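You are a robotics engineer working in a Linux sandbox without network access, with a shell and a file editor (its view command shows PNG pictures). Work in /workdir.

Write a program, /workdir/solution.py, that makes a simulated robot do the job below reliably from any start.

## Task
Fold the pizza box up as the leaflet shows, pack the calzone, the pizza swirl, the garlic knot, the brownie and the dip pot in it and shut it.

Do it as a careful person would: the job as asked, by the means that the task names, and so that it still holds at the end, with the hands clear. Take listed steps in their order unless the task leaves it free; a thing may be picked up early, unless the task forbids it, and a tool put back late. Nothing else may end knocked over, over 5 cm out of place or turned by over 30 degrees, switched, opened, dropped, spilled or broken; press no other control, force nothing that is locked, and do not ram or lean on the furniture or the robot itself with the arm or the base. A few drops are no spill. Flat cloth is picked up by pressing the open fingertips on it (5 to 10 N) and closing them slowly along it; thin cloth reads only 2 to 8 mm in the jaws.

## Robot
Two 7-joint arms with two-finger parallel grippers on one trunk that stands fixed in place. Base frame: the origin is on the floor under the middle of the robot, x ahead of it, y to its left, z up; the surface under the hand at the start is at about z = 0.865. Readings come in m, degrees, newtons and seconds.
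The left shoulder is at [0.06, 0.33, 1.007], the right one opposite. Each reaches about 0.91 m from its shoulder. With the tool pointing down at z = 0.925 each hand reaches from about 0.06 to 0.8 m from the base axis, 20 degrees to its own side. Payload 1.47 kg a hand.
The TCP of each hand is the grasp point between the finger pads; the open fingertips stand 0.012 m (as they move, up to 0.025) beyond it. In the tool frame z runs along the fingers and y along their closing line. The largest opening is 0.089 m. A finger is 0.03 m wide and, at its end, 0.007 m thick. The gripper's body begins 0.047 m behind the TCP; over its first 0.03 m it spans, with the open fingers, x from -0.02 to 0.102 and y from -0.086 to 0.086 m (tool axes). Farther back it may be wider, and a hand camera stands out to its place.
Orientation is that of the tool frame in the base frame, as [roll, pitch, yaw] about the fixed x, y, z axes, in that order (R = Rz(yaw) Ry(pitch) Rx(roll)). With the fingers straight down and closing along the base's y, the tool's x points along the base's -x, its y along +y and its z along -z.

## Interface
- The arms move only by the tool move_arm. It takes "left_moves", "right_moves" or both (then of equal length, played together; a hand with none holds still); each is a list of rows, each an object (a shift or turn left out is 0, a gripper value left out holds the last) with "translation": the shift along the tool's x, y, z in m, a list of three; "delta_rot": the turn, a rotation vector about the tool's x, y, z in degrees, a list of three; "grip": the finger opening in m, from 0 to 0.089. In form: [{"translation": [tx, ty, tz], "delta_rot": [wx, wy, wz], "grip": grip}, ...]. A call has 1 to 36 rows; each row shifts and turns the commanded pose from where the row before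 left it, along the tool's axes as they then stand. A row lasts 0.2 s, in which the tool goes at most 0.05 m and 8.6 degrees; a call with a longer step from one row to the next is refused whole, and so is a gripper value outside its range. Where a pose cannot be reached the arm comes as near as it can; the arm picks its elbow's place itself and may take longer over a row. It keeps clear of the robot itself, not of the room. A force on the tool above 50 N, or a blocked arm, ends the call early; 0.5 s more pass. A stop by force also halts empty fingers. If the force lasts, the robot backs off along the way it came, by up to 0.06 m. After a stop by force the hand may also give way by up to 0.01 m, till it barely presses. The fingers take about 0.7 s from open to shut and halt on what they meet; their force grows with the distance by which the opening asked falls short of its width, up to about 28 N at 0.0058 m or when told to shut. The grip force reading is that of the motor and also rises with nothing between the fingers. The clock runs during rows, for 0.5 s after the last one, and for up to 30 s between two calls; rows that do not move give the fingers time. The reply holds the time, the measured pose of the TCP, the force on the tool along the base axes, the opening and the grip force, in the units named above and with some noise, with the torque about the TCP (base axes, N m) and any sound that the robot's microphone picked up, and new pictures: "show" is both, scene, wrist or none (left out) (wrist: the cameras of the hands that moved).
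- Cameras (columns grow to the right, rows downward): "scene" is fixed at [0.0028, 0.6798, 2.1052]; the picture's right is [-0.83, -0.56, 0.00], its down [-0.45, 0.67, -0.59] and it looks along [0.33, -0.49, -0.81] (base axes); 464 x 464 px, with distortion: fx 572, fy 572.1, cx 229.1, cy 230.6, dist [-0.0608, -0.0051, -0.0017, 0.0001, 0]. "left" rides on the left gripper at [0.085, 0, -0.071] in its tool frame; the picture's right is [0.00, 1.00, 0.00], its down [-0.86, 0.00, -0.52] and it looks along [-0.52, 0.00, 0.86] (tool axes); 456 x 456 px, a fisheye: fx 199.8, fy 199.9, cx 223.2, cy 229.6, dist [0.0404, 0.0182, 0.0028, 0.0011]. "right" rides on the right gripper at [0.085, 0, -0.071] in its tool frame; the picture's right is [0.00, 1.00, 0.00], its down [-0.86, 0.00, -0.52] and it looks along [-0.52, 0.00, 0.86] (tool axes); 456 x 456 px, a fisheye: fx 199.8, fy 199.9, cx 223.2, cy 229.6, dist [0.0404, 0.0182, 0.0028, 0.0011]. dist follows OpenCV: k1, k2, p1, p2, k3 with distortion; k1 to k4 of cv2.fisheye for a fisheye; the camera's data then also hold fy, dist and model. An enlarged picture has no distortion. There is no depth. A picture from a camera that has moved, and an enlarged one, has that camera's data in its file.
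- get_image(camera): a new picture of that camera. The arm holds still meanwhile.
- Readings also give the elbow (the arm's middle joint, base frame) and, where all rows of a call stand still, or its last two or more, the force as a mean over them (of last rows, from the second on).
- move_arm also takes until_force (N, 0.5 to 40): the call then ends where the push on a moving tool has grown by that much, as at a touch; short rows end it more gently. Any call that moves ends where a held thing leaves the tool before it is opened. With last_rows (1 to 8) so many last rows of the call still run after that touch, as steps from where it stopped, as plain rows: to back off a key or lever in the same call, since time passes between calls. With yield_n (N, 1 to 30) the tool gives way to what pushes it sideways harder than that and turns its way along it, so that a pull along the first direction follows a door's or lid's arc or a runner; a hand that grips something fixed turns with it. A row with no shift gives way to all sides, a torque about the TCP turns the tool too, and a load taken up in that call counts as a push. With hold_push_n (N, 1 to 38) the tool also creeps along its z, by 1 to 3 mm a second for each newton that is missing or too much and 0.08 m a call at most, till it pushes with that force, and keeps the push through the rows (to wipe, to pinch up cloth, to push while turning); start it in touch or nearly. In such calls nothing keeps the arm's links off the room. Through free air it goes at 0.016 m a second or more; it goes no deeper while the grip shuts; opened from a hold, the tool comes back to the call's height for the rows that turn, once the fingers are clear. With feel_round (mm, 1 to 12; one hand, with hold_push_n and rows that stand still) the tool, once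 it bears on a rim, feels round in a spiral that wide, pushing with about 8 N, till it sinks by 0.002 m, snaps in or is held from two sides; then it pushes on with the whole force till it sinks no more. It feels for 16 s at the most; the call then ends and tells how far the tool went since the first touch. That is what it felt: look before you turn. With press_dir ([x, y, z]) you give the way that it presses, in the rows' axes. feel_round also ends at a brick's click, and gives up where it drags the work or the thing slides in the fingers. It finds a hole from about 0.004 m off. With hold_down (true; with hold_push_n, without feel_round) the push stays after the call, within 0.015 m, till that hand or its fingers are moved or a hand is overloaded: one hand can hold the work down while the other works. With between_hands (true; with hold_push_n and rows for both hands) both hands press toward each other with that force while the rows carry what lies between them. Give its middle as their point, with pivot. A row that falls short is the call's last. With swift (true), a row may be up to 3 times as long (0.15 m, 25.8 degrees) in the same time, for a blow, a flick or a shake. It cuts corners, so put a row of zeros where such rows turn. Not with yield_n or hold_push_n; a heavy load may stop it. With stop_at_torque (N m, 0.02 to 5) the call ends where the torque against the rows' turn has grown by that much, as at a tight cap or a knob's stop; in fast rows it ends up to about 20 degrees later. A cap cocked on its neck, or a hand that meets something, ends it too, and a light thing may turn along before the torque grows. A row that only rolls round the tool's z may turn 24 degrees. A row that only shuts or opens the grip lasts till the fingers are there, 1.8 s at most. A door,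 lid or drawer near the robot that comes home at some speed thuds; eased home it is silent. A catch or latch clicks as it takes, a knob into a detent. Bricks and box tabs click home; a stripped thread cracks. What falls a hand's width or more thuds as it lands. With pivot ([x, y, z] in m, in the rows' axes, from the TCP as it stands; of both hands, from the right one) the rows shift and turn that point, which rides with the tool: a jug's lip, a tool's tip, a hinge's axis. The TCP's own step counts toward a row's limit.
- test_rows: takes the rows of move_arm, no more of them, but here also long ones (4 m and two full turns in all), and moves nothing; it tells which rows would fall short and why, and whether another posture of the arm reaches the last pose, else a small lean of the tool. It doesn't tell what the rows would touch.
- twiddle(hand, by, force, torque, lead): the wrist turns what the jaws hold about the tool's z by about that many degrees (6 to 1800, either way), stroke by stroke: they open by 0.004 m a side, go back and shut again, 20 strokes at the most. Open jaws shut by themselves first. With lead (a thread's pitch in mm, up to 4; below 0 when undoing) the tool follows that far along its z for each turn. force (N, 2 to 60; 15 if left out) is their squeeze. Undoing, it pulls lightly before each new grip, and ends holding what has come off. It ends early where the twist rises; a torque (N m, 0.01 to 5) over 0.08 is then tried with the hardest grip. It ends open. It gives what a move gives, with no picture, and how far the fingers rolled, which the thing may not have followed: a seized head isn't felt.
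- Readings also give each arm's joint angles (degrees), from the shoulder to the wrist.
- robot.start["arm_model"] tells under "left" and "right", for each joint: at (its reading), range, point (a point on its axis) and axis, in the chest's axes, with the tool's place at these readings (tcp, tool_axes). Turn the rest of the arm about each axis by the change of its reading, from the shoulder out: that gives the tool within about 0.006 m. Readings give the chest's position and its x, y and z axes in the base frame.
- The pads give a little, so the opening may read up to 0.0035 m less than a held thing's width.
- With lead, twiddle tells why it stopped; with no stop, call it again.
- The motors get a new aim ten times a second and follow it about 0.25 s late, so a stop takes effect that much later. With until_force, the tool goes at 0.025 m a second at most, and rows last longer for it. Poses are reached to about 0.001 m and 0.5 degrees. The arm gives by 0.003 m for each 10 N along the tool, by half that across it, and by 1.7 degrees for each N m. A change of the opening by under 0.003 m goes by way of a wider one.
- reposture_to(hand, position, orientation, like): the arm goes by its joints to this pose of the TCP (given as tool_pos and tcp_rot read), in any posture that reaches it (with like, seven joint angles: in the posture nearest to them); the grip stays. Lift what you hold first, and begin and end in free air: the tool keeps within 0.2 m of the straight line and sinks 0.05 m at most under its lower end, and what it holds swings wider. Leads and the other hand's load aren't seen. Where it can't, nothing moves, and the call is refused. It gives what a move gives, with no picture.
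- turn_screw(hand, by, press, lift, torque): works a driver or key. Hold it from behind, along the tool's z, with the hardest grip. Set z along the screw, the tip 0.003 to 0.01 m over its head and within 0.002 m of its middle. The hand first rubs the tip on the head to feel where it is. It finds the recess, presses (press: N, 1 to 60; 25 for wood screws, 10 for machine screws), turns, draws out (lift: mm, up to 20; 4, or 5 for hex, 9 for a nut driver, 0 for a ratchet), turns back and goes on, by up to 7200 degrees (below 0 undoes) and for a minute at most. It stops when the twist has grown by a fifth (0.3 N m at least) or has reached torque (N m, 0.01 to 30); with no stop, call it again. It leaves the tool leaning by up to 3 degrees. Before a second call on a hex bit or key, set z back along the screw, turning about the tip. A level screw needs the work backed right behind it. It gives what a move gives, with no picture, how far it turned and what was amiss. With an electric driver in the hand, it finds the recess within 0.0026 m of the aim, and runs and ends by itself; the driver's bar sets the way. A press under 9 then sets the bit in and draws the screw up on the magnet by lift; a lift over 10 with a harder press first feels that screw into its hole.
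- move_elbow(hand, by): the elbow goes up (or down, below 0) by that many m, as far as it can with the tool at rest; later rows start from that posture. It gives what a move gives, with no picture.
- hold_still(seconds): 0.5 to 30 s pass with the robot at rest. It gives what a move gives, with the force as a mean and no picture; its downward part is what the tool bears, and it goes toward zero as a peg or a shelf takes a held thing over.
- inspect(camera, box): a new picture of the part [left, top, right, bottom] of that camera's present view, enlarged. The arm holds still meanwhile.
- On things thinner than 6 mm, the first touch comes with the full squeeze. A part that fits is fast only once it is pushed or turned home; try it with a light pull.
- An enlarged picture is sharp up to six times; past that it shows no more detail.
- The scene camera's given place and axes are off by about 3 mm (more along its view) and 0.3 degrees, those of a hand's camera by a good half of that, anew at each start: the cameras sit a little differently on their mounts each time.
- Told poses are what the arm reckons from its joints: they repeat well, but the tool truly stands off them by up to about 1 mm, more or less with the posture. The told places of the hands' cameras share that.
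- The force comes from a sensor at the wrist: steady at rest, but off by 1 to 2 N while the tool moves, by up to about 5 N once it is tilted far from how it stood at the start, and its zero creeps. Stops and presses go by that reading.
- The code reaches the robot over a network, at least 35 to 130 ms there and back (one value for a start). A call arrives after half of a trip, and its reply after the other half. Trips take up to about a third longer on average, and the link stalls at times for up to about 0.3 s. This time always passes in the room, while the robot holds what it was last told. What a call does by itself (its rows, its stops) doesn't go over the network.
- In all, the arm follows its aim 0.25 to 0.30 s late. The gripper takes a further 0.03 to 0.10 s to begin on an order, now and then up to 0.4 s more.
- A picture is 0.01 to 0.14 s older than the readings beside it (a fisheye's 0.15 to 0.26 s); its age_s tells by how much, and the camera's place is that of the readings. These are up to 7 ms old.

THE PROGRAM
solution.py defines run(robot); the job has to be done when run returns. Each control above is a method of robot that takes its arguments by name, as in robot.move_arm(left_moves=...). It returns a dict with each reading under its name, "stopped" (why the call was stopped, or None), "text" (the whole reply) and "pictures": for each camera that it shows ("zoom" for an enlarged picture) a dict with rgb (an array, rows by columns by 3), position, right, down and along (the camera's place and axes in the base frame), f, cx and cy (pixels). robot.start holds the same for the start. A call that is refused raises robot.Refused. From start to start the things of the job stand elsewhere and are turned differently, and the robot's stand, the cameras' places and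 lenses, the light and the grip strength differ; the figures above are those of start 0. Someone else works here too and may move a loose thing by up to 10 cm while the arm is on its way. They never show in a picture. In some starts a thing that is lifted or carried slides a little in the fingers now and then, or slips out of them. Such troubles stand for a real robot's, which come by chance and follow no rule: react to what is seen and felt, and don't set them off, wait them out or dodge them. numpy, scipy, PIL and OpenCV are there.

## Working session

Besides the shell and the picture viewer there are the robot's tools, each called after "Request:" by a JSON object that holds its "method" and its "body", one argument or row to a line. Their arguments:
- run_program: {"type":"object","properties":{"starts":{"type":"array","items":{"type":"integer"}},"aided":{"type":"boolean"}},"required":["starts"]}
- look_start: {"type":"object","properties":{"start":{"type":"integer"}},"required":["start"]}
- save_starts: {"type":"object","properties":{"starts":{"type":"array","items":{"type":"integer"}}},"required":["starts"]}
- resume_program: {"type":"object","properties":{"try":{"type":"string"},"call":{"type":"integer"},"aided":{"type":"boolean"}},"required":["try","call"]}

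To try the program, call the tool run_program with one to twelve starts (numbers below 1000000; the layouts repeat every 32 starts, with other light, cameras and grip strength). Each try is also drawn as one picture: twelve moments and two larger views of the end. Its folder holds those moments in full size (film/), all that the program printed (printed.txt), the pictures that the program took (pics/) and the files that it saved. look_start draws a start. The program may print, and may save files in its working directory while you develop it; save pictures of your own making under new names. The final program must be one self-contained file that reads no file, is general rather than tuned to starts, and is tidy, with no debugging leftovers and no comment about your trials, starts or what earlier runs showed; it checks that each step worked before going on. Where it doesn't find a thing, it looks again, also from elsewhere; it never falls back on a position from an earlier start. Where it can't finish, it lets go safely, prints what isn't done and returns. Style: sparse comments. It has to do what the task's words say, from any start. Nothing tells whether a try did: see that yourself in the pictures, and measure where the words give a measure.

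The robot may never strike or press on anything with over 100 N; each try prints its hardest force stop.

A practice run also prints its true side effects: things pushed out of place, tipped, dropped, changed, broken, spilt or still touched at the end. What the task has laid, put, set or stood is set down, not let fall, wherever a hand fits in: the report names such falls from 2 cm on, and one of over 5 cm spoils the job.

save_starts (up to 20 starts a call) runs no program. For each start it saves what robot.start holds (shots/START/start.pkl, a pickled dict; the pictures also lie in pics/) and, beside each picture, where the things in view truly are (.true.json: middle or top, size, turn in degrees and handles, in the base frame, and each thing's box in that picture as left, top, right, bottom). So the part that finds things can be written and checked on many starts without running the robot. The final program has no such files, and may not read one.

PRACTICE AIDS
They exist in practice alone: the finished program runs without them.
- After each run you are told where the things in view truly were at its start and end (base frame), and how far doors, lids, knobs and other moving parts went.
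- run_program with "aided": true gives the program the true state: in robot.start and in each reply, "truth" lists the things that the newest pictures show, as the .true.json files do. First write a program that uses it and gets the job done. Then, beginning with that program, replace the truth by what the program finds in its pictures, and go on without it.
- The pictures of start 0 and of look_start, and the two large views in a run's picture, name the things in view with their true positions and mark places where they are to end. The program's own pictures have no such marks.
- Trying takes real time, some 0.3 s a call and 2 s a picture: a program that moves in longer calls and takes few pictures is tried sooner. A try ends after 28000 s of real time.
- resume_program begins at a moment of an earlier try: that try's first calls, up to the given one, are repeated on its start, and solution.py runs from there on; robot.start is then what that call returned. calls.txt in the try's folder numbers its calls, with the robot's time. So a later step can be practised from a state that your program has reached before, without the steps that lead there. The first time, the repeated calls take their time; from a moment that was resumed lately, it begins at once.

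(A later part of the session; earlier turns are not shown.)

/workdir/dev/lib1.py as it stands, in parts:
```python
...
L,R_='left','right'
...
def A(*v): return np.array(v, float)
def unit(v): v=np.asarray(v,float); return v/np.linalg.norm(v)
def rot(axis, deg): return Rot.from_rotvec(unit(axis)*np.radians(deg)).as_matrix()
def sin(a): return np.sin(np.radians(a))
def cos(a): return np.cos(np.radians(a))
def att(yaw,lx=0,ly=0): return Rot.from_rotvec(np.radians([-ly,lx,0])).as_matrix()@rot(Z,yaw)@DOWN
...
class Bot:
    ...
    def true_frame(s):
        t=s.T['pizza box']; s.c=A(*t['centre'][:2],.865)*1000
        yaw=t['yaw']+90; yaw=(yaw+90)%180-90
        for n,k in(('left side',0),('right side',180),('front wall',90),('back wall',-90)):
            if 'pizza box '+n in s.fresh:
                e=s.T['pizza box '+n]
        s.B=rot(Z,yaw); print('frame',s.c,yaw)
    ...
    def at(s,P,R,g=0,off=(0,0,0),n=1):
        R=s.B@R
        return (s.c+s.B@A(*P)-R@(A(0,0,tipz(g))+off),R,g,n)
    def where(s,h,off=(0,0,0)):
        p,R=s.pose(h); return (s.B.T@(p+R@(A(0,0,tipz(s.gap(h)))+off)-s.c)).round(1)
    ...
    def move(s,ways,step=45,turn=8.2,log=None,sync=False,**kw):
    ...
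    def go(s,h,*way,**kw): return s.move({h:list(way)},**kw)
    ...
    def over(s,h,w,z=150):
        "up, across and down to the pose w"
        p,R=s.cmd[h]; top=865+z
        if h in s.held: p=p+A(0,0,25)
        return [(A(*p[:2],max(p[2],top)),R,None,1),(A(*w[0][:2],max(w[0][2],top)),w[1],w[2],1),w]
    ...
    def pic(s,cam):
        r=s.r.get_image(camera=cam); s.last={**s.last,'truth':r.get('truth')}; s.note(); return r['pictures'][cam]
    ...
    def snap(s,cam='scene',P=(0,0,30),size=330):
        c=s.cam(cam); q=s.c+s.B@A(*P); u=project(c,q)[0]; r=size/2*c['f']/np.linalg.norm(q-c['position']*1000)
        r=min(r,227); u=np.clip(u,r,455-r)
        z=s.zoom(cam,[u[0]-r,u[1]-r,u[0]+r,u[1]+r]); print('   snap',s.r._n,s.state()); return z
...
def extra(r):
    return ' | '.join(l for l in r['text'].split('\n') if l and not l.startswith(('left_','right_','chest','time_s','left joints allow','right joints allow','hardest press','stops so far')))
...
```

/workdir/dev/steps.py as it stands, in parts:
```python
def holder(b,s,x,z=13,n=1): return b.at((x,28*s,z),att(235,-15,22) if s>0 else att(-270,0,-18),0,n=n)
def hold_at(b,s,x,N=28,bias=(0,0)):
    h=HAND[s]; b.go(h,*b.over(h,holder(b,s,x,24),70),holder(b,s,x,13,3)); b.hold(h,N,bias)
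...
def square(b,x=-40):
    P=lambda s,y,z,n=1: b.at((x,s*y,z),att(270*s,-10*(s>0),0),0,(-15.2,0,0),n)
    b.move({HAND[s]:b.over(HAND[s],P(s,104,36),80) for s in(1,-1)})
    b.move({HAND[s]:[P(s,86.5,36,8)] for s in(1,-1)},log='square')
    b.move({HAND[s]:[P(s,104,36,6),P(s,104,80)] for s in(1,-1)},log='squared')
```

View /workdir/view/a.png

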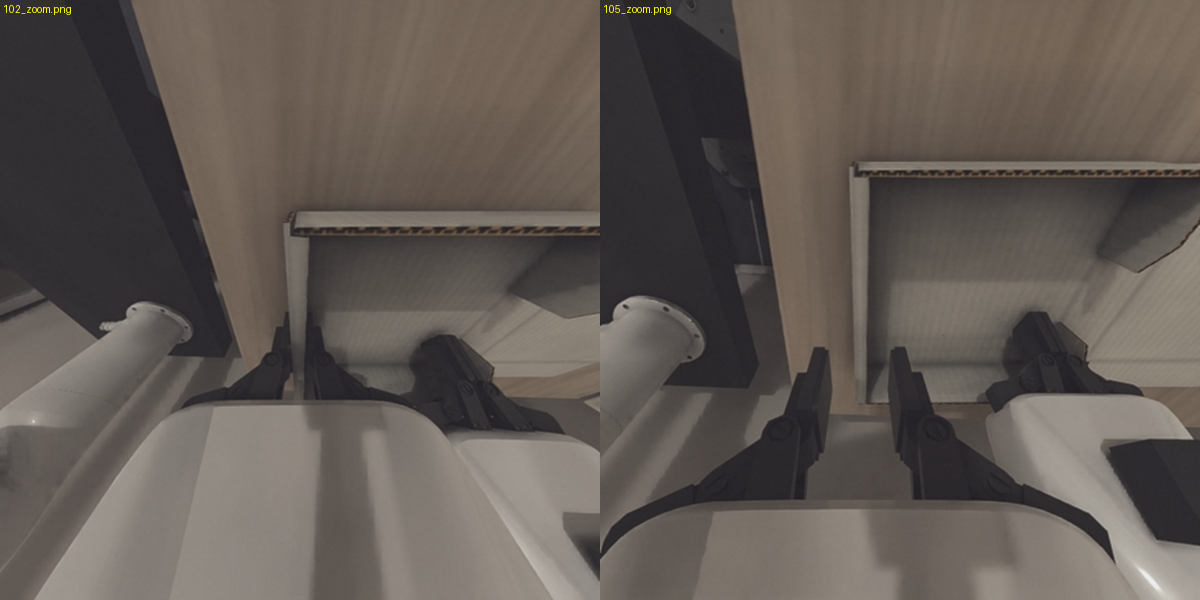

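```bash
cd /workdir
cat >> dev/steps.py <<'EOF'
def fold_flap(b,h,H,n,w,top,yaw,lean=(0,0),dwell=8):
    off=(-15.2,0,0); R=att(yaw,*lean); H=A(*H); n=A(*n)
    P=lambda y,z,k=1: b.at((*(H+n*y),z),R,0,off,k)
    b.go(h,*b.over(h,P(w+7,20),100),P(w+7,6,3))
    b.go(h,P(w+7,-10),until_force=3,step=2); z=b.where(h,off)[2]; print('table',z)
    r=w-9.5
    b.go(h,P(r,z,8),*[P(r*cos(a),z+r*sin(a),2) for a in range(6,61,6)],log='lift')
    r=w-7; arc=lambda a:(r*cos(a)+1.5*sin(a),1.5+r*sin(a)-1.5*cos(a))
    b.go(h,P(14,w-10,2),P(5,w-9,2),*[P(*arc(a),2) for a in list(range(100,top,10))+[top]],log='over')
    b.r.hold_still(seconds=dwell)
    b.go(h,*[P(*arc(a),2) for a in range(top,60,-10)],P(24,70),log='rest')
EOF
cat > dev/e3.py <<'EOF'
def run(robot):
    b=Bot(robot,(A(448,-165,865),rot(Z,4))); b.held.add(R_); h=L
    R=att(270,0,0)
    b.go(h,b.at((-88,0,90),R,0,n=4),b.at((-86,0,58),R,0,n=4))
    b.go(h,b.at((-86,0,40),R,0),until_force=15,log='seat'); print(extra(b.last))
    b.go(h,b.at((-86,0,70),R,0,n=3),log='up')
    b.move({L:b.over(L,b.at((-20,0,40),R,0),80),R_:b.over(R_,b.at((120,-170,120),att(-270),0),120)})
    b.go(h,b.at((-20,0,-5),R,0),until_force=6,log='touch'); z=b.where(L)[2]
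    b.go(h,b.at((-90,0,z-.5),R,0,n=12),log='drag'); b.go(h,b.at((-90,0,90),R,0,n=3)); b.snap(); b.true_frame()
    hold_at(b,1,225,28,(0,-.15))
    fold_flap(b,R_,(235,-82.2),(0,-1),40,155,-270,(-8,0))
    fold_flap(b,R_,(312,-20),(1,0),40,168,-180,(-5,-12))
    b.move({L:b.over(L,b.at((200,170,120),att(270),0),100),R_:b.over(R_,holder(b,-1,215,100),100)})
    hold_at(b,-1,215,28,(0,.15))
    fold_flap(b,L,(225,82.2),(0,1),40,155,270,(-15,0))
    b.move({L:b.over(L,holder(b,1,-20,100),120),R_:b.over(R_,b.at((230,-82,120),att(-180),40),120)}); b.snap(P=(150,0,0),size=450)
EOF
./mk dev/lib1.py dev/steps.py dev/e3.py
```

```text
(no output)
```

Request:
{"method": "resume_program", "body": {
  "try": "029_start0",
  "call": 80,
  "aided": true
}}

```text
start 0: the program ran to its end; ended at 309 s after 37 calls; force stops 0; side effects: none; picture: runs/030_start0/film.png
truly, at the start (base frame, m): pizza box middle [0.454, -0.167, 0.866], turned -86.0 degrees; calzone middle [0.4, 0.377, 0.888], turned 11.0 degrees; pizza box inside top [0.456, -0.167, 0.868], turned -86.0 degrees; pizza swirl middle [0.459, 0.229, 0.886], turned -79.0 degrees; garlic knot middle [0.377, 0.221, 0.888], turned -79.0 degrees; brownie middle [0.368, 0.299, 0.887], turned -79.0 degrees; dip pot middle [0.45, 0.308, 0.888], turned -79.0 degrees; serving board middle [0.408, 0.303, 0.871], turned -83.0 degrees; pizza box left side middle [0.446, -0.056, 0.866], turned to 0.0 degrees (shut 90.0, open 0.0); pizza box left front ear middle [0.329, -0.065, 0.866], turned to -0.0 degrees (shut 90.0, open 0.0); pizza box front wall middle [0.339, -0.175, 0.866], turned to -0.0 degrees (shut 90.0, open 0.0); pizza box wall top middle [0.311, -0.177, 0.866], turned to -0.0 degrees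 (shut 90.0, open 0.0); pizza box inner wall middle [0.285, -0.179, 0.866], turned to -0.0 degrees (shut 90.0, open 0.0); pizza box left back ear middle [0.561, -0.048, 0.866], turned to 0.0 degrees (shut 90.0, open 0.0); pizza box back wall middle [0.57, -0.159, 0.866], turned to -0.0 degrees (shut 90.0, open 0.0); slice of bread middle [0.645, 0.24, 0.893], turned -80.0 degrees
truly, at the end (base frame, m): pizza box middle [0.413, -0.164, 0.867], turned -87.0 degrees; calzone middle [0.4, 0.377, 0.888], turned 11.0 degrees; pizza swirl middle [0.459, 0.229, 0.886], turned -79.0 degrees; garlic knot middle [0.377, 0.221, 0.888], turned -79.0 degrees; brownie middle [0.368, 0.299, 0.887], turned -79.0 degrees; dip pot middle [0.45, 0.308, 0.888], turned -79.0 degrees; pizza box wall top middle [0.324, -0.169, 0.915], turned to 84.1 degrees (shut 90.0, open 0.0); pizza box left side middle [0.408, -0.078, 0.891], turned to 91.4 degrees (shut 90.0, open 0.0); pizza box inner wall middle [0.328, -0.169, 0.892], turned to 95.0 degrees (shut 90.0, open 0.0); pizza box left front ear middle [0.321, -0.112, 0.89], turned to 89.6 degrees (shut 90.0, open 0.0); pizza box front wall middle [0.321, -0.169, 0.891], turned to 89.4 degrees (shut 90.0, open 0.0); pizza box right lid wing middle [0.647, -0.251, 0.873], turned to 18.8 degrees (shut 90.0, open 0.0); pizza box left back ear middle [0.498, -0.101, 0.89], turned to 89.6 degrees (shut 90.0, open 0.0); pizza box right side middle [0.417, -0.25, 0.891], turned to 90.4 degrees (shut 90.0, open 0.0); pizza box lid middle [0.639, -0.152, 0.866], turned to 0.0 degrees (shut 90.0, open 0.0); pizza box right back ear middle [0.505, -0.219, 0.89], turned to 89.0 degrees (shut 90.0, open 0.0)
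truly, parts that move: pizza box left side turns from 90 (shut) to 0 (open) degrees: 0 at the start, 0 to 91.5 on the way, 91.4 at the end; pizza box left front ear turns from 90 (shut) to 0 (open) degrees: -0 at the start, -0 to 89.8 on the way, 89.6 at the end; pizza box front wall turns from 90 (shut) to 0 (open) degrees: -0 at the start, -0 to 90.4 on the way, 89.4 at the end; pizza box wall top turns from 90 (shut) to 0 (open) degrees: -0 at the start, -0 to 97.8 on the way, 84.1 at the end; pizza box inner wall turns from 90 (shut) to 0 (open) degrees: -0 at the start, -0 to 109.1 on the way, 95 at the end; pizza box left back ear turns from 90 (shut) to 0 (open) degrees: 0 at the start, 0 to 89.9 on the way, 89.6 at the end; pizza box back wall turns from 90 (shut) to 0 (open) degrees: -0 at the start, -0.3 to 0.3 on the way, -0 at the end; pizza box right back ear turns from 90 (shut) to 0 (open) degrees: 89.2 at the start, 89 to 89.2 on the way, 89 at the end
-1.  2. 21.] Rs90 LF90 RF90 LB90 RB89 fw89 wt84 iw95 box0,0,0 y4 t0
#7 t198 touch l at[-19.6   0.6   2.9] err[0. 0. 0.] F[-0.  -0.7  1. ] g0.0 gf22.7 oF[0. 0. 0.] Ls92 Rs90 LF90 RF90 LB90 RB89 fw89 wt84 iw95 box-1,0,0 y4 t0
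#8 t201 drag l at[-90.2   0.3   3.1] err[-0.1  0.3  0.7] F[ 1.3 -0.2  3.3] g0.0 gf20.8 oF[0. 0. 0.] Ls92 Rs90 LF90 RF90 LB90 RB89 fw89 wt84 iw95 box-25,-2,1 y4 t0
   snap 11 Ls92 Rs90 LF90 RF90 LB90 RB89 fw89 wt84 iw95 box-26,-1,1 y4 t0
frame [ 422. -168.  865.] 4.0
hold left [222.6  29.8   5.5] [ 2.4 -0.9 13. ] elbow [0.239, 0.202, 1.2071] 
table -0.4
#16 t218 lift r at[ 235.5 -124.5   28.6] err[  0.5 -11.4   2.6] F[ -4.  -11.8   4.6] g0.0 gf21.9 oF[ 2.  2. 26.] Ls92 Rs90 LB90 RB89 iw95 Rw44 box0,0,1 y4 t0
#17 t222 over r at[235.4 -67.8  17.2] err[0.3 0.4 0.4] F[ 0.1  0.5 -0.2] g0.0 gf23.0 oF[ 1.  2. 26.] Ls92 Rs90 LB90 RB89 iw95 Rw19 box0,0,1 y4 t0
#19 t236 rest r at[ 235.1 -122.1   69.1] err[ 0.1 -0.7 -0.9] F[-0.2  0.5 -0.2] g0.0 gf22.2 oF[ 1.  2. 26.] Ls91 Rs90 LB90 RB89 iw95 Rw19 box0,0,1 y4 t0
   !! 20 right hand out of reach, approached as far as the arm can: row 11 (row 11: the arm is stretched; short by 0.004 m and 1.0 degrees)
table 47.6
   !! 22 right hand out of reach, approached as far as the arm can: row 10 (row 10: the arm is stretched; short by 0.003 m and 0.0 degrees)
#22 t247 lift r at[353.9 -21.9  49.9] err[0. 0. 0.] F[0.2 0.1 0.2] g0.0 gf23.0 oF[ 1.  2. 26.] Ls91 Rs90 LB90 RB89 Rw19 box0,0,1 y4 t0
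#23 t251 over r at[295.5 -20.8  10.6] err[ 0.2 -0.8 -0.5] F[0.3 0.2 0.3] g0.0 gf22.7 oF[ 2.  2. 26.] Ls91 Rs90 LB90 RB89 Rw19 box0,0,1 y4 t0
#25 t266 rest r at[348.7 -19.9  71.8] err[-2.7  0.1  0.5] F[ 0.3  0.1 -0.2] g0.0 gf23.5 oF[ 1.  2. 26.] Ls91 Rs90 LB90 RB89 Rw19 box0,0,1 y4 t0
   !! 27 right hand out of reach, approached as far as the arm can: row 1 (row 1: the arm is stretched; short by 0.005 m and 1.0 degrees)
hold right [213.4 -27.4   7. ] [ 3.7 -0.8 19.1] elbow [0.2258, -0.2378, 1.2359] 
table 0.8
#32 t286 lift l at[228.4 121.7  30.8] err[3.5 8.8 3.6] F[-2.9 13.1  6.9] g0.0 gf21.8 oF[ 4. -4. 27.] Ls91 Rs90 LB90 RB89 Lw48 Rw19 box-4,2,1 y3 t0
#33 t291 over l at[225.7  66.3  20.3] err[ 0.6 -1.6  3.5] F[-0.4 -0.2  3.9] g0.0 gf20.6 oF[ 3. -4. 28.] Ls91 Rs90 LB90 RB89 iw95 Lw150 Rw19 box-4,2,1 y3 t0
#35 t304 rest l at[224.4 122.3  68.1] err[-0.5  1.  -1.9] F[-0.5 -0.1 -0.5] g0.0 gf21.2 oF[ 3. -4. 27.] Ls91 Rs90 LB90 RB89 Lw88 Rw19 box-4,2,1 y3 t0
   snap 38 Ls91 Rs90 LF90 RF90 LB90 fw89 wt84 iw95 Rw19 box-9,5,1 y3 t0
```

```bash
cd /workdir; ./last 5 200 1 700 1; grep -n "" runs/030_start0/calls.txt | sed -n 80,100p | tr '\n' ';'
```

```text
runs/030_start0
#3 t192 seat l at[-85.9  -0.6  51.5] err[0. 0. 0.] F[-0.5 -0.3  1.2] g0.0 gf20.9 oF[-1.  2. 21.] Rs90 LF90 RF90 LB90 RB89 fw90 wt84 iw95 box0,0,0 y4 t0
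heard: click, click | stopped in row 1 (left hand): the force on the tool changed by as much as was asked; the commanded pose now lies on the row's line, as far along as the tool got
#4 t193 up l at[-86.1   1.   70. ] err[-0.  1. -0.] F[ 0.1 -0.1  0.3] g0.0 gf21.1 oF[-1.  2. 21.] Rs90 LF90 RF90 LB90 RB89 fw89 wt84 iw95 box0,0,0 y4 t0
#7 t198 touch l at[-19.6   0.6   2.9] err[0. 0. 0.] F[-0.  -0.7  1. ] g0.0 gf22.7 oF[0. 0. 0.] Ls92 Rs90 LF90 RF90 LB90 RB89 fw89 wt84 iw95 box-1,0,0 y4 t0
#8 t201 drag l at[-90.2   0.3   3.1] err[-0.1  0.3  0.7] F[ 1.3 -0.2  3.3] g0.0 gf20.8 oF[0. 0. 0.] Ls92 Rs90 LF90 RF90 LB90 RB89 fw89 wt84 iw95 box-25,-2,1 y4 t0
80:80 187.7 s inspect;81:81 189.9 s move_arm;82:82 191.5 s move_arm;83:83 192.7 s move_arm;84:84 193.7 s move_arm;85:85 195.8 s move_arm;86:86 198.2 s move_arm;87:87 201.2 s move_arm;88:88 202.4 s move_arm;89:89 202.5 s get_image;90:90 202.6 s inspect;91:91 205.6 s move_arm;92:92 207.0 s move_arm;93:93 209.4 s move_arm;94:94 211.4 s move_arm;95:95 217.6 s move_arm;96:96 221.9 s move_arm;97:97 230.4 s hold_still;98:98 236.1 s move_arm;99:99 238.9 s move_arm;100:100 243.5 s move_arm;
```

View /workdir/runs/030_start0/film.png

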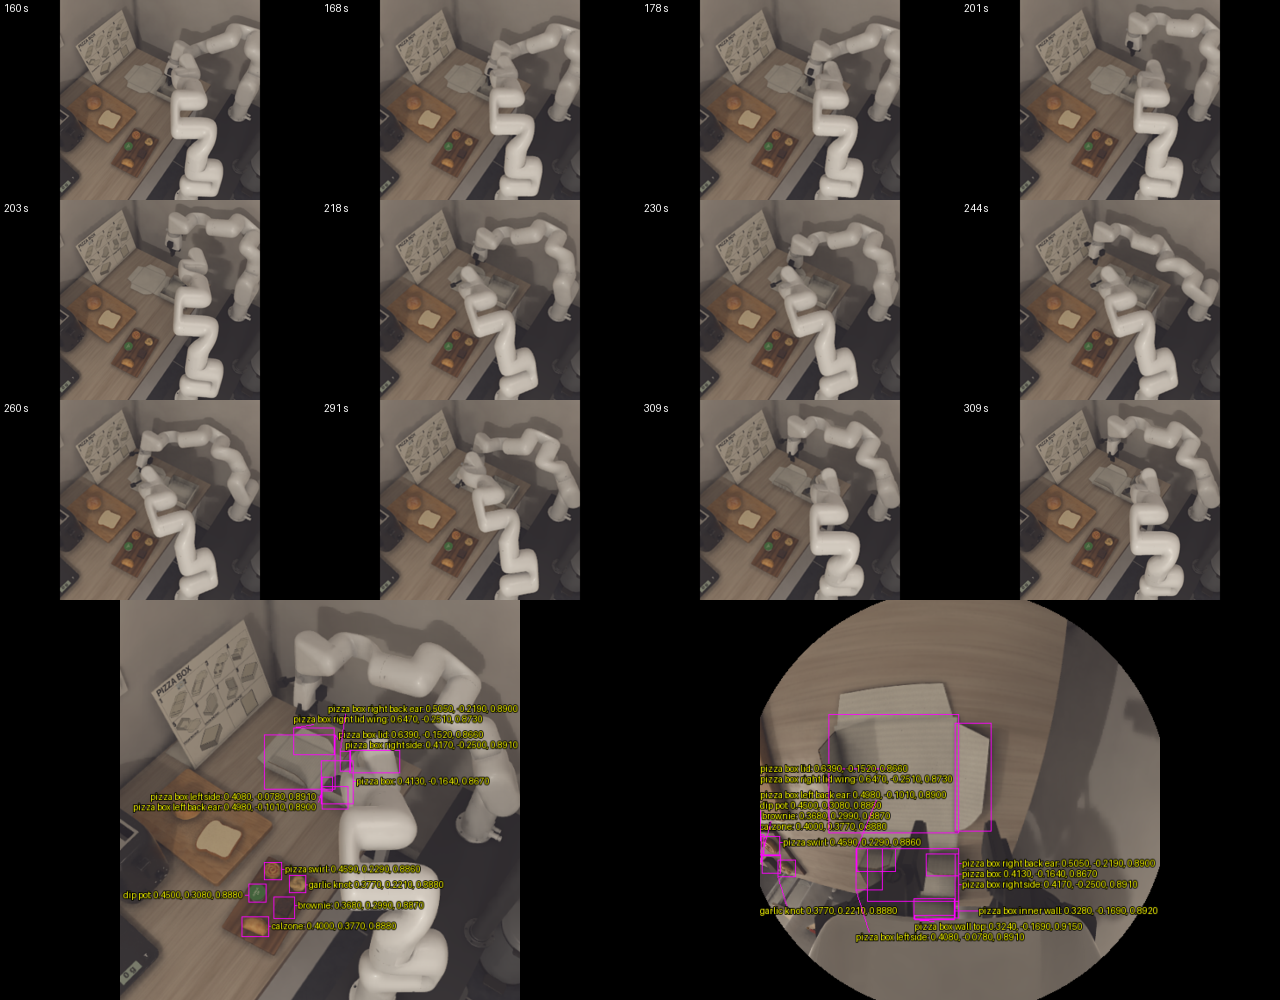

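```bash
cd /workdir
python3 - <<'EOF'
s=open('dev/steps.py').read()
s=s.replace("""    b.go(h,P(14,w-10,2),P(5,w-9,2),*[""","""    z=b.where(h,off)[2]-3
    b.go(h,P(14,z,3),P(7,z,2),*[""")
s+='''
def aim(z,y):
    z=unit(z); y=unit(y-z*(np.dot(y,z))); return np.column_stack([np.cross(y,z),y,z])
def lidpt(a,r,w,y): return A(91.6+r*cos(a)-w*sin(a),y,1.5+r*sin(a)+w*cos(a))
def lift_lid(b):
    h=L; r=130
    W=lambda a,w,g,n=1: b.at(lidpt(a,r,w,82.2),att(360 if 0 else 180,-15-.35*a,0),g,n=n)
    b.go(h,*b.over(h,W(0,50,30),120),W(0,22,30,3),W(0,22,0,4),log='grip')
    for aa in((5,10,20,30),(40,50,60),(70,80,88)): b.go(h,*[W(a,22,0,2) for a in aa],log=aa[-1])
    b.r.hold_still(seconds=5)
    b.go(h,*[W(a,22,0,2) for a in(80,70,60,52)],log='back')
    b.go(h,W(52,22,30,4),W(52,70,30,3),log='free')
'''
open('dev/steps.py','w').write(s)
EOF
cat > dev/e3.py <<'EOF'
def run(robot):
    b=Bot(robot,(A(413,-164,865),rot(Z,3))); b.snap(); b.true_frame()
    b.move({L:b.over(L,holder(b,1,200,100),120),R_:b.over(R_,b.at((220,-140,100),att(-270),0),120)})
    hold_at(b,1,200,20,(0,-.15))
    h=R_; H=A(215,-82.2); n=A(0,-1); off=(-15.2,0,0); R=att(-270,-4,0); w=40
    P=lambda y,z,k=1: b.at((*(H+n*y),z),R,0,off,k)
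    b.go(h,P(50,20),P(50,3,3),P(32,3,4),P(22,12,3),P(12,22,3),log='under')
    r=33; arc=lambda a:(r*cos(a)+1.5*sin(a),1.5+r*sin(a)-1.5*cos(a)); top=156
    b.go(h,P(5,28,2),*[P(*arc(a),2) for a in list(range(100,top,10))+[top]],log='over')
    b.r.hold_still(seconds=8)
    b.go(h,*[P(*arc(a),2) for a in range(top,60,-10)],P(24,70),log='rest')
    b.move({L:b.over(L,b.at((200,90,120),att(200,-15,10),30),120),R_:b.over(R_,holder(b,-1,-30,100),120)}); b.snap(); b.true_frame()
    hold_at(b,-1,-30,20)
    lift_lid(b); b.snap(P=(150,0,100),size=450)
EOF
./mk dev/lib1.py dev/steps.py dev/e3.py; tail -1 runs/030_start0/calls.txt
```

```text
117 308.7 s inspect
```

Request:
{"method": "resume_program", "body": {
  "try": "030_start0",
  "call": 117,
  "aided": true
}}

```text
start 0: the program ran to its end; ended at 367 s after 22 calls; force stops 0; side effects: pizza is still touched; picture: runs/031_start0/film.png
truly, at the start (base frame, m): pizza box middle [0.454, -0.167, 0.866], turned -86.0 degrees; calzone middle [0.4, 0.377, 0.888], turned 11.0 degrees; pizza box inside top [0.456, -0.167, 0.868], turned -86.0 degrees; pizza swirl middle [0.459, 0.229, 0.886], turned -79.0 degrees; garlic knot middle [0.377, 0.221, 0.888], turned -79.0 degrees; brownie middle [0.368, 0.299, 0.887], turned -79.0 degrees; dip pot middle [0.45, 0.308, 0.888], turned -79.0 degrees; serving board middle [0.408, 0.303, 0.871], turned -83.0 degrees; pizza box left side middle [0.446, -0.056, 0.866], turned to 0.0 degrees (shut 90.0, open 0.0); pizza box left front ear middle [0.329, -0.065, 0.866], turned to -0.0 degrees (shut 90.0, open 0.0); pizza box front wall middle [0.339, -0.175, 0.866], turned to -0.0 degrees (shut 90.0, open 0.0); pizza box wall top middle [0.311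, -0.177, 0.866], turned to -0.0 degrees (shut 90.0, open 0.0); pizza box inner wall middle [0.285, -0.179, 0.866], turned to -0.0 degrees (shut 90.0, open 0.0); pizza box left back ear middle [0.561, -0.048, 0.866], turned to 0.0 degrees (shut 90.0, open 0.0); pizza box back wall middle [0.57, -0.159, 0.866], turned to -0.0 degrees (shut 90.0, open 0.0); slice of bread middle [0.645, 0.24, 0.893], turned -80.0 degrees
truly, at the end (base frame, m): pizza box middle [0.418, -0.169, 0.866], turned -87.0 degrees; calzone middle [0.4, 0.377, 0.888], turned 11.0 degrees; pizza box inside top [0.42, -0.168, 0.868], turned -87.0 degrees; pizza swirl middle [0.459, 0.229, 0.886], turned -79.0 degrees; garlic knot middle [0.377, 0.221, 0.888], turned -79.0 degrees; brownie middle [0.368, 0.299, 0.887], turned -79.0 degrees; dip pot middle [0.45, 0.308, 0.888], turned -79.0 degrees; pizza box right side middle [0.423, -0.255, 0.891], turned to 90.4 degrees (shut 90.0, open 0.0); pizza box inner wall middle [0.333, -0.173, 0.892], turned to 95.0 degrees (shut 90.0, open 0.0); pizza box wall top middle [0.33, -0.173, 0.915], turned to 84.1 degrees (shut 90.0, open 0.0); pizza box front wall middle [0.326, -0.174, 0.891], turned to 89.4 degrees (shut 90.0, open 0.0); pizza box left lid wing middle [0.607, -0.075, 0.961], turned to 88.3 degrees (shut 90.0, open 0.0); pizza box right back ear middle [0.51, -0.223, 0.89], turned to 89.3 degrees (shut 90.0, open 0.0); pizza box left side middle [0.413, -0.083, 0.891], turned to 91.4 degrees (shut 90.0, open 0.0); pizza box left back ear middle [0.503, -0.105, 0.89], turned to 89.6 degrees (shut 90.0, open 0.0); pizza box back wall middle [0.529, -0.162, 0.881], turned to 35.7 degrees (shut 90.0, open 0.0)
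truly, parts that move: pizza box left side turns from 90 (shut) to 0 (open) degrees: 0 at the start, 0 to 91.5 on the way, 91.4 at the end; pizza box left front ear turns from 90 (shut) to 0 (open) degrees: -0 at the start, -0 to 89.6 on the way, 89.6 at the end; pizza box front wall turns from 90 (shut) to 0 (open) degrees: -0 at the start, -0 to 89.6 on the way, 89.4 at the end; pizza box wall top turns from 90 (shut) to 0 (open) degrees: -0 at the start, -0 to 84.1 on the way, 84.1 at the end; pizza box inner wall turns from 90 (shut) to 0 (open) degrees: -0 at the start, -0 to 101.4 on the way, 95 at the end; pizza box left back ear turns from 90 (shut) to 0 (open) degrees: 0 at the start, 0 to 89.8 on the way, 89.6 at the end; pizza box back wall turns from 90 (shut) to 0 (open) degrees: -0 at the start, -0.4 to 35.7 on the way, 35.7 at the end; pizza box right back ear turns from 90 (shut) to 0 (open) degrees: 89.2 at the start, 88.9 to 89.6 on the way, 89.3 at the end
   snap 3 Ls91 Rs90 LB90 RB89 fw89 wt84 iw95 Rw19 box6,-2,-0 y4 t0
frame [ 419. -166.  865.] 4.0
hold left [198.3  29.    5.1] [ 1.3  0.4 12. ] elbow [0.22, 0.1991, 1.2221] 
#7 t321 under r at[ 215.1 -117.3   25.9] err[ 0.  -7.8  3.9] F[-1.2 -7.8  4.5] g0.0 gf21.6 oF[ 1.  2. 20.] Ls91 Rs90 LB90 RB89 Lw88 Rw62 box0,0,1 y4 t0
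#8 t325 over r at[214.7 -71.1  18.7] err[-0.3 -3.2  2.4] F[-1.1 -3.6  2.6] g0.0 gf22.0 oF[ 1.  2. 20.] Ls91 Rs90 LB90 RB89 Lw88 Rw148 box0,0,1 y4 t0
#10 t339 rest r at[ 214.4 -121.1   68.9] err[-0.5  0.3 -1.1] F[ 0.2  0.3 -0.3] g0.0 gf22.7 oF[ 0.  2. 20.] Ls91 Rs90 LB90 RB89 Lw88 Rw88 box0,0,1 y4 t0
   snap 13 Ls91 Rs90 LF90 LB90 RB89 fw89 wt84 iw95 Lw88 box-3,0,1 y4 t0
frame [ 416. -166.  865.] 4.0
hold right [-32.8 -28.    6.8] [-0.4  4.5 19.1] elbow [0.012, -0.3459, 1.3] 
#16 t350 grip l at[221.2  82.2  24.8] err[-0.5  0.   1.5] F[ 0.2 -0.7  0.5] g2.9 gf24.5 oF[-1.  4. 21.] Ls91 Rs90 LF90 RB89 fw89 wt84 iw95 Lw90 box0,0,0 y4 t0
#17 t353 30 l at[193.3  82.7  85.8] err[-0.2  0.5  0.3] F[ 1.1 -0.6 -5.7] g2.9 gf25.2 oF[-2.  4. 22.] Ls91 Rs90 LF90 RB89 fw89 wt84 iw95 lid-10 Lw89 box-1,0,1 y4 t0
#18 t354 60 l at[139.1  83.6 125.5] err[1.1 1.3 0.4] F[ 2.5  0.2 -6. ] g3.2 gf25.3 oF[-3.  4. 23.] Ls91 Rs90 LF90 RB89 fw89 wt84 iw95 lid-11 Lw89 box-1,1,2 y5 t1
#19 t356 88 l at[ 78.4  85.1 133.8] err[3.8 2.7 1.4] F[ 4.9  1.8 -4.2] g3.2 gf25.2 oF[-4.  5. 23.] Ls91 Rs90 LF90 RB90 fw89 wt84 iw95 lid-13 Lw89 box-3,1,1 y6 t0
#21 t364 back l at[148.   77.4 118.2] err[-6.  -4.6  1.1] F[-6.2 -2.6 -2.9] g3.2 gf25.2 oF[ 1. -1. 20.] Rs90 LF90 LB90 RB89 fw89 wt84 iw95 lid10 Lw89 box2,-2,0 y3 t0
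#22 t367 free l at[116.3  82.8 148.2] err[-0.2  0.6  1.2] F[-0.  -0.4  0.5] g30.0 gf0.1 oF[ 0. -2. 22.] Ls91 Rs90 LF90 LB90 RB89 fw89 wt84 iw95 Lw88 box2,-3,0 y3 t0
   snap 23 Ls91 Rs90 LB90 RB89 fw89 wt84 iw95 bw36 Lw88 box2,-3,0 y3 t0
```

```bash
cd /workdir; python3 - <<'EOF'
s=open('dev/steps.py').read()
s=s[:s.index("def lift_lid")]+'''def wing_grip(b,a,w,g,n=1,lean=None): return b.at(lidpt(a,130,w,-82.2),att(-180,-5-.5*a if lean is None else lean,0),g,n=n)
def lift_lid(b,a0=0):
    h=R_; W=lambda *k: wing_grip(b,*k)
    b.go(h,*b.over(h,W(a0,60,30),120),W(a0,22,30,3),W(a0,22,2,4),log='grip')
    for aa in((5,10,20,30),(40,50,60),(70,80,88)):
        if aa[-1]>a0: b.go(h,*[W(a,22,2,2) for a in aa if a>a0],log=aa[-1])
    b.go(h,W(88,22,0,3),log='tight')
def twist_flap(b,a=88,top=88):
    h=L
    def F(f,y,g,n=1):
        d=a+f; return b.at(lidpt(a,220.4,0,y)+30*A(cos(d),0,sin(d)),att(360-d,0,85),g,n=n)
    b.go(h,*b.over(h,F(0,130,50),200),log='side'); b.snap(L,P=(90,60,240),size=200)
    b.go(h,F(0,52,50,4),F(0,52,0,5),log='grip')
    for ff in((10,20,30,40),(50,60,70),(76,82,top)): b.go(h,*[F(f,52,0,2) for f in ff],log=ff[-1])
    b.r.hold_still(seconds=6)
    b.go(h,*[F(f,52,0,2) for f in(80,70,60,52)],F(52,52,30,3),F(52,130,30,3),log='free')
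def lower_lid(b):
    h=R_; W=lambda *k: wing_grip(b,*k)
    b.go(h,W(88,22,2,3),*[W(a,22,2,2) for a in(80,70,60,52)],log='back')
    b.go(h,W(52,22,30,4),W(52,70,30,3),log='free')
'''
open('dev/steps.py','w').write(s)
EOF
cat > dev/e3.py <<'EOF'
def run(robot):
    b=Bot(robot,(A(418,-169,865),rot(Z,3))); b.held.add(R_)
    b.move({L:b.over(L,holder(b,1,-30,100),150),R_:b.over(R_,b.at((100,-120,180),att(-180,-20),30),150)})
    hold_at(b,1,-30,20)
    lift_lid(b,36); twist_flap(b); lower_lid(b); b.snap(P=(150,0,100),size=450)
EOF
./mk dev/lib1.py dev/steps.py dev/e3.py; tail -1 runs/031_start0/calls.txt
```

```text
139 367.0 s inspect
```

Request:
{"method": "resume_program", "body": {
  "try": "031_start0",
  "call": 139,
  "aided": true
}}

```text
start 0: the program ran to its end; ended at 413 s after 21 calls; force stops 0; side effects: none; picture: runs/032_start0/film.png
truly, at the start (base frame, m): pizza box middle [0.454, -0.167, 0.866], turned -86.0 degrees; calzone middle [0.4, 0.377, 0.888], turned 11.0 degrees; pizza box inside top [0.456, -0.167, 0.868], turned -86.0 degrees; pizza swirl middle [0.459, 0.229, 0.886], turned -79.0 degrees; garlic knot middle [0.377, 0.221, 0.888], turned -79.0 degrees; brownie middle [0.368, 0.299, 0.887], turned -79.0 degrees; dip pot middle [0.45, 0.308, 0.888], turned -79.0 degrees; serving board middle [0.408, 0.303, 0.871], turned -83.0 degrees; pizza box left side middle [0.446, -0.056, 0.866], turned to 0.0 degrees (shut 90.0, open 0.0); pizza box left front ear middle [0.329, -0.065, 0.866], turned to -0.0 degrees (shut 90.0, open 0.0); pizza box front wall middle [0.339, -0.175, 0.866], turned to -0.0 degrees (shut 90.0, open 0.0); pizza box wall top middle [0.311, -0.177, 0.866], turned to -0.0 degrees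 (shut 90.0, open 0.0); pizza box inner wall middle [0.285, -0.179, 0.866], turned to -0.0 degrees (shut 90.0, open 0.0); pizza box left back ear middle [0.561, -0.048, 0.866], turned to 0.0 degrees (shut 90.0, open 0.0); pizza box back wall middle [0.57, -0.159, 0.866], turned to -0.0 degrees (shut 90.0, open 0.0); slice of bread middle [0.645, 0.24, 0.893], turned -80.0 degrees
truly, at the end (base frame, m): pizza box middle [0.426, -0.167, 0.866], turned -88.0 degrees; calzone middle [0.4, 0.377, 0.888], turned 11.0 degrees; pizza box inside top [0.428, -0.167, 0.868], turned -88.0 degrees; pizza swirl middle [0.459, 0.229, 0.886], turned -79.0 degrees; garlic knot middle [0.377, 0.221, 0.888], turned -79.0 degrees; brownie middle [0.368, 0.299, 0.887], turned -79.0 degrees; dip pot middle [0.45, 0.308, 0.888], turned -79.0 degrees; pizza box right lid wing middle [0.63, -0.241, 0.953], turned to 88.5 degrees (shut 90.0, open 0.0); pizza box right back ear middle [0.517, -0.222, 0.89], turned to 89.2 degrees (shut 90.0, open 0.0); pizza box lid middle [0.633, -0.158, 0.935], turned to -6.5 degrees (shut 90.0, open 0.0); pizza box right side middle [0.43, -0.253, 0.891], turned to 90.4 degrees (shut 90.0, open 0.0); pizza box back wall middle [0.537, -0.162, 0.88], turned to 35.0 degrees (shut 90.0, open 0.0); pizza box left back ear middle [0.512, -0.104, 0.89], turned to 89.7 degrees (shut 90.0, open 0.0); pizza box left lid wing middle [0.623, -0.076, 0.953], turned to 88.2 degrees (shut 90.0, open 0.0); pizza box lid flap middle [0.726, -0.154, 0.986], turned to 0.2 degrees (shut 90.0, open 0.0); pizza box wall top middle [0.338, -0.17, 0.914], turned to 93.5 degrees (shut 90.0, open 0.0)
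truly, parts that move: pizza box left side turns from 90 (shut) to 0 (open) degrees: 0 at the start, 0 to 91.4 on the way, 91.1 at the end; pizza box left front ear turns from 90 (shut) to 0 (open) degrees: -0 at the start, -0 to -0 on the way, -0 at the end; pizza box front wall turns from 90 (shut) to 0 (open) degrees: -0 at the start, -0 to 89.5 on the way, 89.4 at the end; pizza box wall top turns from 90 (shut) to 0 (open) degrees: -0 at the start, -0 to 95 on the way, 93.5 at the end; pizza box inner wall turns from 90 (shut) to 0 (open) degrees: -0 at the start, -0 to 95 on the way, 85.6 at the end; pizza box left back ear turns from 90 (shut) to 0 (open) degrees: 0 at the start, 0 to 90.1 on the way, 89.7 at the end; pizza box back wall turns from 90 (shut) to 0 (open) degrees: -0 at the start, -0.1 to 90.5 on the way, 35 at the end; pizza box right lid wing turns from 90 (shut) to 0 (open) degrees: 18.8 at the start, 18.8 to 149 on the way, 88.5 at the end
hold left [-30.1  28.2  12.8] [ 3.3 -4.  16.9] elbow [0.116, 0.2489, 1.2883] 
#6 t379 grip r at[183.1 -82.2  95.7] err[-0.7 -0.1  0.1] F[-1.4  1.4  0.2] g2.9 gf24.9 oF[ 3. -4. 19.] Ls91 Rs90 LB90 RB89 fw90 wt94 iw86 Rw90 box-3,0,2 y3 t1
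#7 t381 60 r at[139.9 -84.4 127.5] err[ 1.8 -2.3  2.1] F[ 4.8 -2.7  0. ] g2.9 gf25.1 oF[ 1.  1. 20.] Ls91 Rs90 LB90 RB89 fw90 wt95 iw86 lid-20 Rw89 box-5,-1,4 y2 t2
#8 t382 88 r at[ 75.9 -84.1 134.5] err[ 1.3 -1.9  1.9] F[ 4.8 -2.7 -0.4] g3.2 gf25.0 oF[-3. -0. 20.] Ls91 LB90 RB90 fw89 wt94 iw86 bw90 lid-16 Rw88 box-12,1,1 y0 t1
#9 t384 tight r at[ 75.6 -84.2 134.4] err[ 0.9 -2.   1.9] F[ 4.6 -3.1 -0.5] g3.2 gf24.9 oF[-3. -0. 21.] Ls91 LB90 RB90 fw89 wt94 iw86 bw90 lid-15 Rw88 box-12,1,1 y0 t1
#11 t388 side l at[100.7 130.7 252.2] err[0.3 0.6 0.5] F[-0.1 -0.3  0.3] g50.3 gf0.0 oF[-0.  1.  1.] Rs90 LB90 RB89 wt94 bw75 Lw88 Rw85 box-23,10,1 y-2 t0
   snap 12 Rs90 LB90 RB89 wt94 bw75 Lw88 Rw85 box-23,10,1 y-2 t0
#13 t392 grip l at[100.6  52.4 251.8] err[0.2 0.4 0.1] F[-0.2 -0.2  0.1] g0.0 gf19.4 oF[0. 1. 1.] Rs90 LB90 RB89 wt94 bw74 Lw88 Rw84 box-25,9,1 y-2 t0
#14 t394 40 l at[ 80.4  52.4 245.6] err[-0.4  0.4  0.3] F[-0.1 -0.3  0.1] g0.0 gf19.7 oF[0. 1. 1.] Rs90 LB90 RB89 wt94 bw74 Lw88 Rw85 box-25,9,1 y-2 t0
#15 t396 70 l at[ 71.5  52.2 233.8] err[-0.1  0.2  0.9] F[-0.1 -0.4  0.5] g0.0 gf20.1 oF[0. 1. 1.] Rs90 LB90 RB89 wt94 bw74 Lw88 Rw85 box-25,9,1 y-2 t1
#16 t398 88 l at[ 69.8  52.7 224.2] err[0.5 0.7 0.3] F[-0.1 -0.2  0.4] g0.0 gf20.5 oF[0. 1. 1.] Rs90 LB90 RB89 wt94 bw74 Lw88 Rw85 box-25,9,1 y-2 t1
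#18 t408 free l at[ 76.  130.4 241. ] err[-0.4  0.4  0. ] F[-0.2 -0.4  0. ] g30.0 gf0.1 oF[0. 0. 1.] Rs90 LB90 RB89 wt94 bw74 Lw88 Rw85 box-25,9,1 y-2 t1
#19 t411 back r at[154.3 -82.  119.3] err[-0.   0.1  1.8] F[0.5 0.6 1.9] g2.9 gf24.8 oF[-0. -0.  0.] Ls91 Rs90 LB90 RB89 bw55 Lw88 Rw89 box9,2,-0 y2 t0
#20 t413 free r at[116.6 -82.6 147.5] err[ 0.  -0.5  0.4] F[-0.4  0.9 -0.2] g30.0 gf0.0 oF[-0. -0. -0.] Rs90 LB90 RB89 wt94 bw35 lid-6 Lw88 Rw88 box8,2,-0 y2 t0
   snap 22 Rs90 LB90 RB89 wt94 bw35 lid-6 Lw88 Rw88 box8,2,-0 y2 t0
```

```bash
cd /workdir; ./last 3 200 2 600 2
```

```text
runs/032_start0
hold left [-30.1  28.2  12.8] [ 3.3 -4.  16.9] elbow [0.116, 0.2489, 1.2883] 
#6 t379 grip r at[183.1 -82.2  95.7] err[-0.7 -0.1  0.1] F[-1.4  1.4  0.2] g2.9 gf24.9 oF[ 3. -4. 19.] Ls91 Rs90 LB90 RB89 fw90 wt94 iw86 Rw90 box-3,0,2 y3 t1
#7 t381 60 r at[139.9 -84.4 127.5] err[ 1.8 -2.3  2.1] F[ 4.8 -2.7  0. ] g2.9 gf25.1 oF[ 1.  1. 20.] Ls91 Rs90 LB90 RB89 fw90 wt95 iw86 lid-20 Rw89 box-5,-1,4 y2 t2
```

View /workdir/view/a.png

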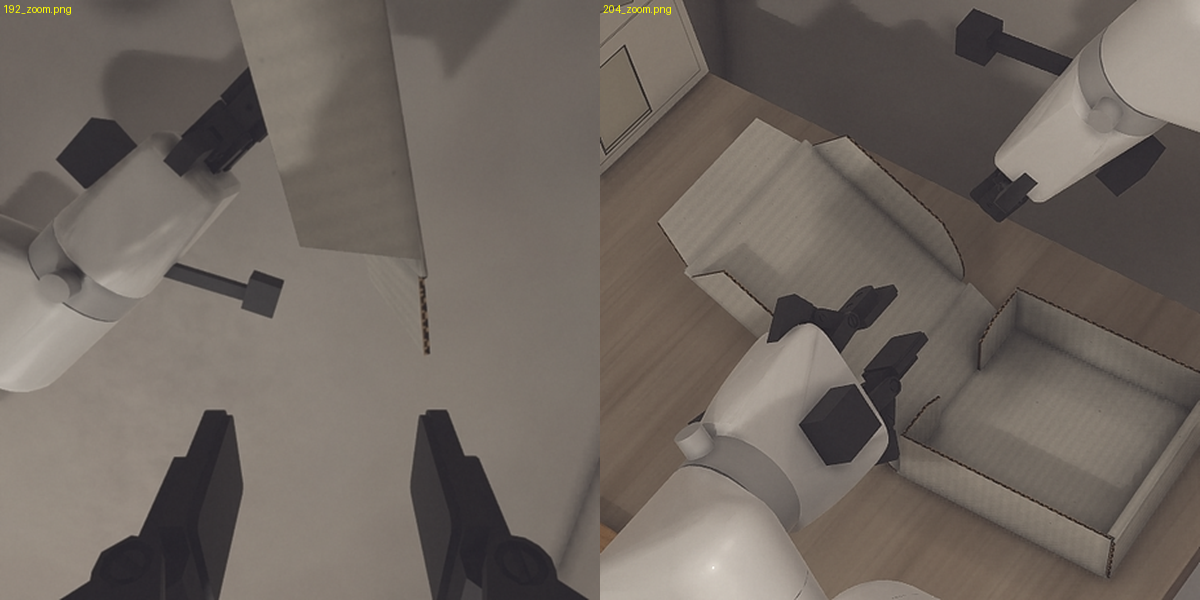

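```bash
cd /workdir
python3 - <<'EOF'
s=open('dev/steps.py').read()
s=s.replace("att(-180,-5-.5*a if lean is None else lean,0)","att(-180,10-a,0)").replace("lidpt(a,130,w,-82.2)","lidpt(a,130,w,-82.2)")
s=s.replace("22,2,4","20,0,4").replace("22,2,2","20,0,2").replace("    b.go(h,W(88,22,0,3),log='tight')\n","").replace("W(88,22,2,3),","").replace("W(a0,22,30,3)","W(a0,20,30,3)")
s=s.replace("for a in(80,70,60,52)],log='back')","for a in(80,70,60,50,42)],log='back')").replace("W(52,22,30,4),W(52,70,30,3)","W(42,20,30,4),W(42,70,30,3)")
open('dev/steps.py','w').write(s)
EOF
cat > dev/e3.py <<'EOF'
def run(robot):
    b=Bot(robot,(A(416,-166,865),rot(Z,4))); b.held.add(L)
    b.move({L:b.over(L,holder(b,1,10,100),120),R_:b.over(R_,b.at((200,-90,120),att(-180,0),30),120)}); b.pic('scene'); b.true_frame()
    hold_at(b,1,10,20)
    lift_lid(b); twist_flap(b); lower_lid(b); b.snap(P=(150,0,100),size=450)
EOF
./mk dev/lib1.py dev/steps.py dev/e3.py; sed -n 124,128p runs/031_start0/calls.txt
```

```text
124 324.6 s move_arm
125 333.2 s hold_still
126 338.8 s move_arm
127 339.9 s move_arm
128 343.1 s move_arm
```

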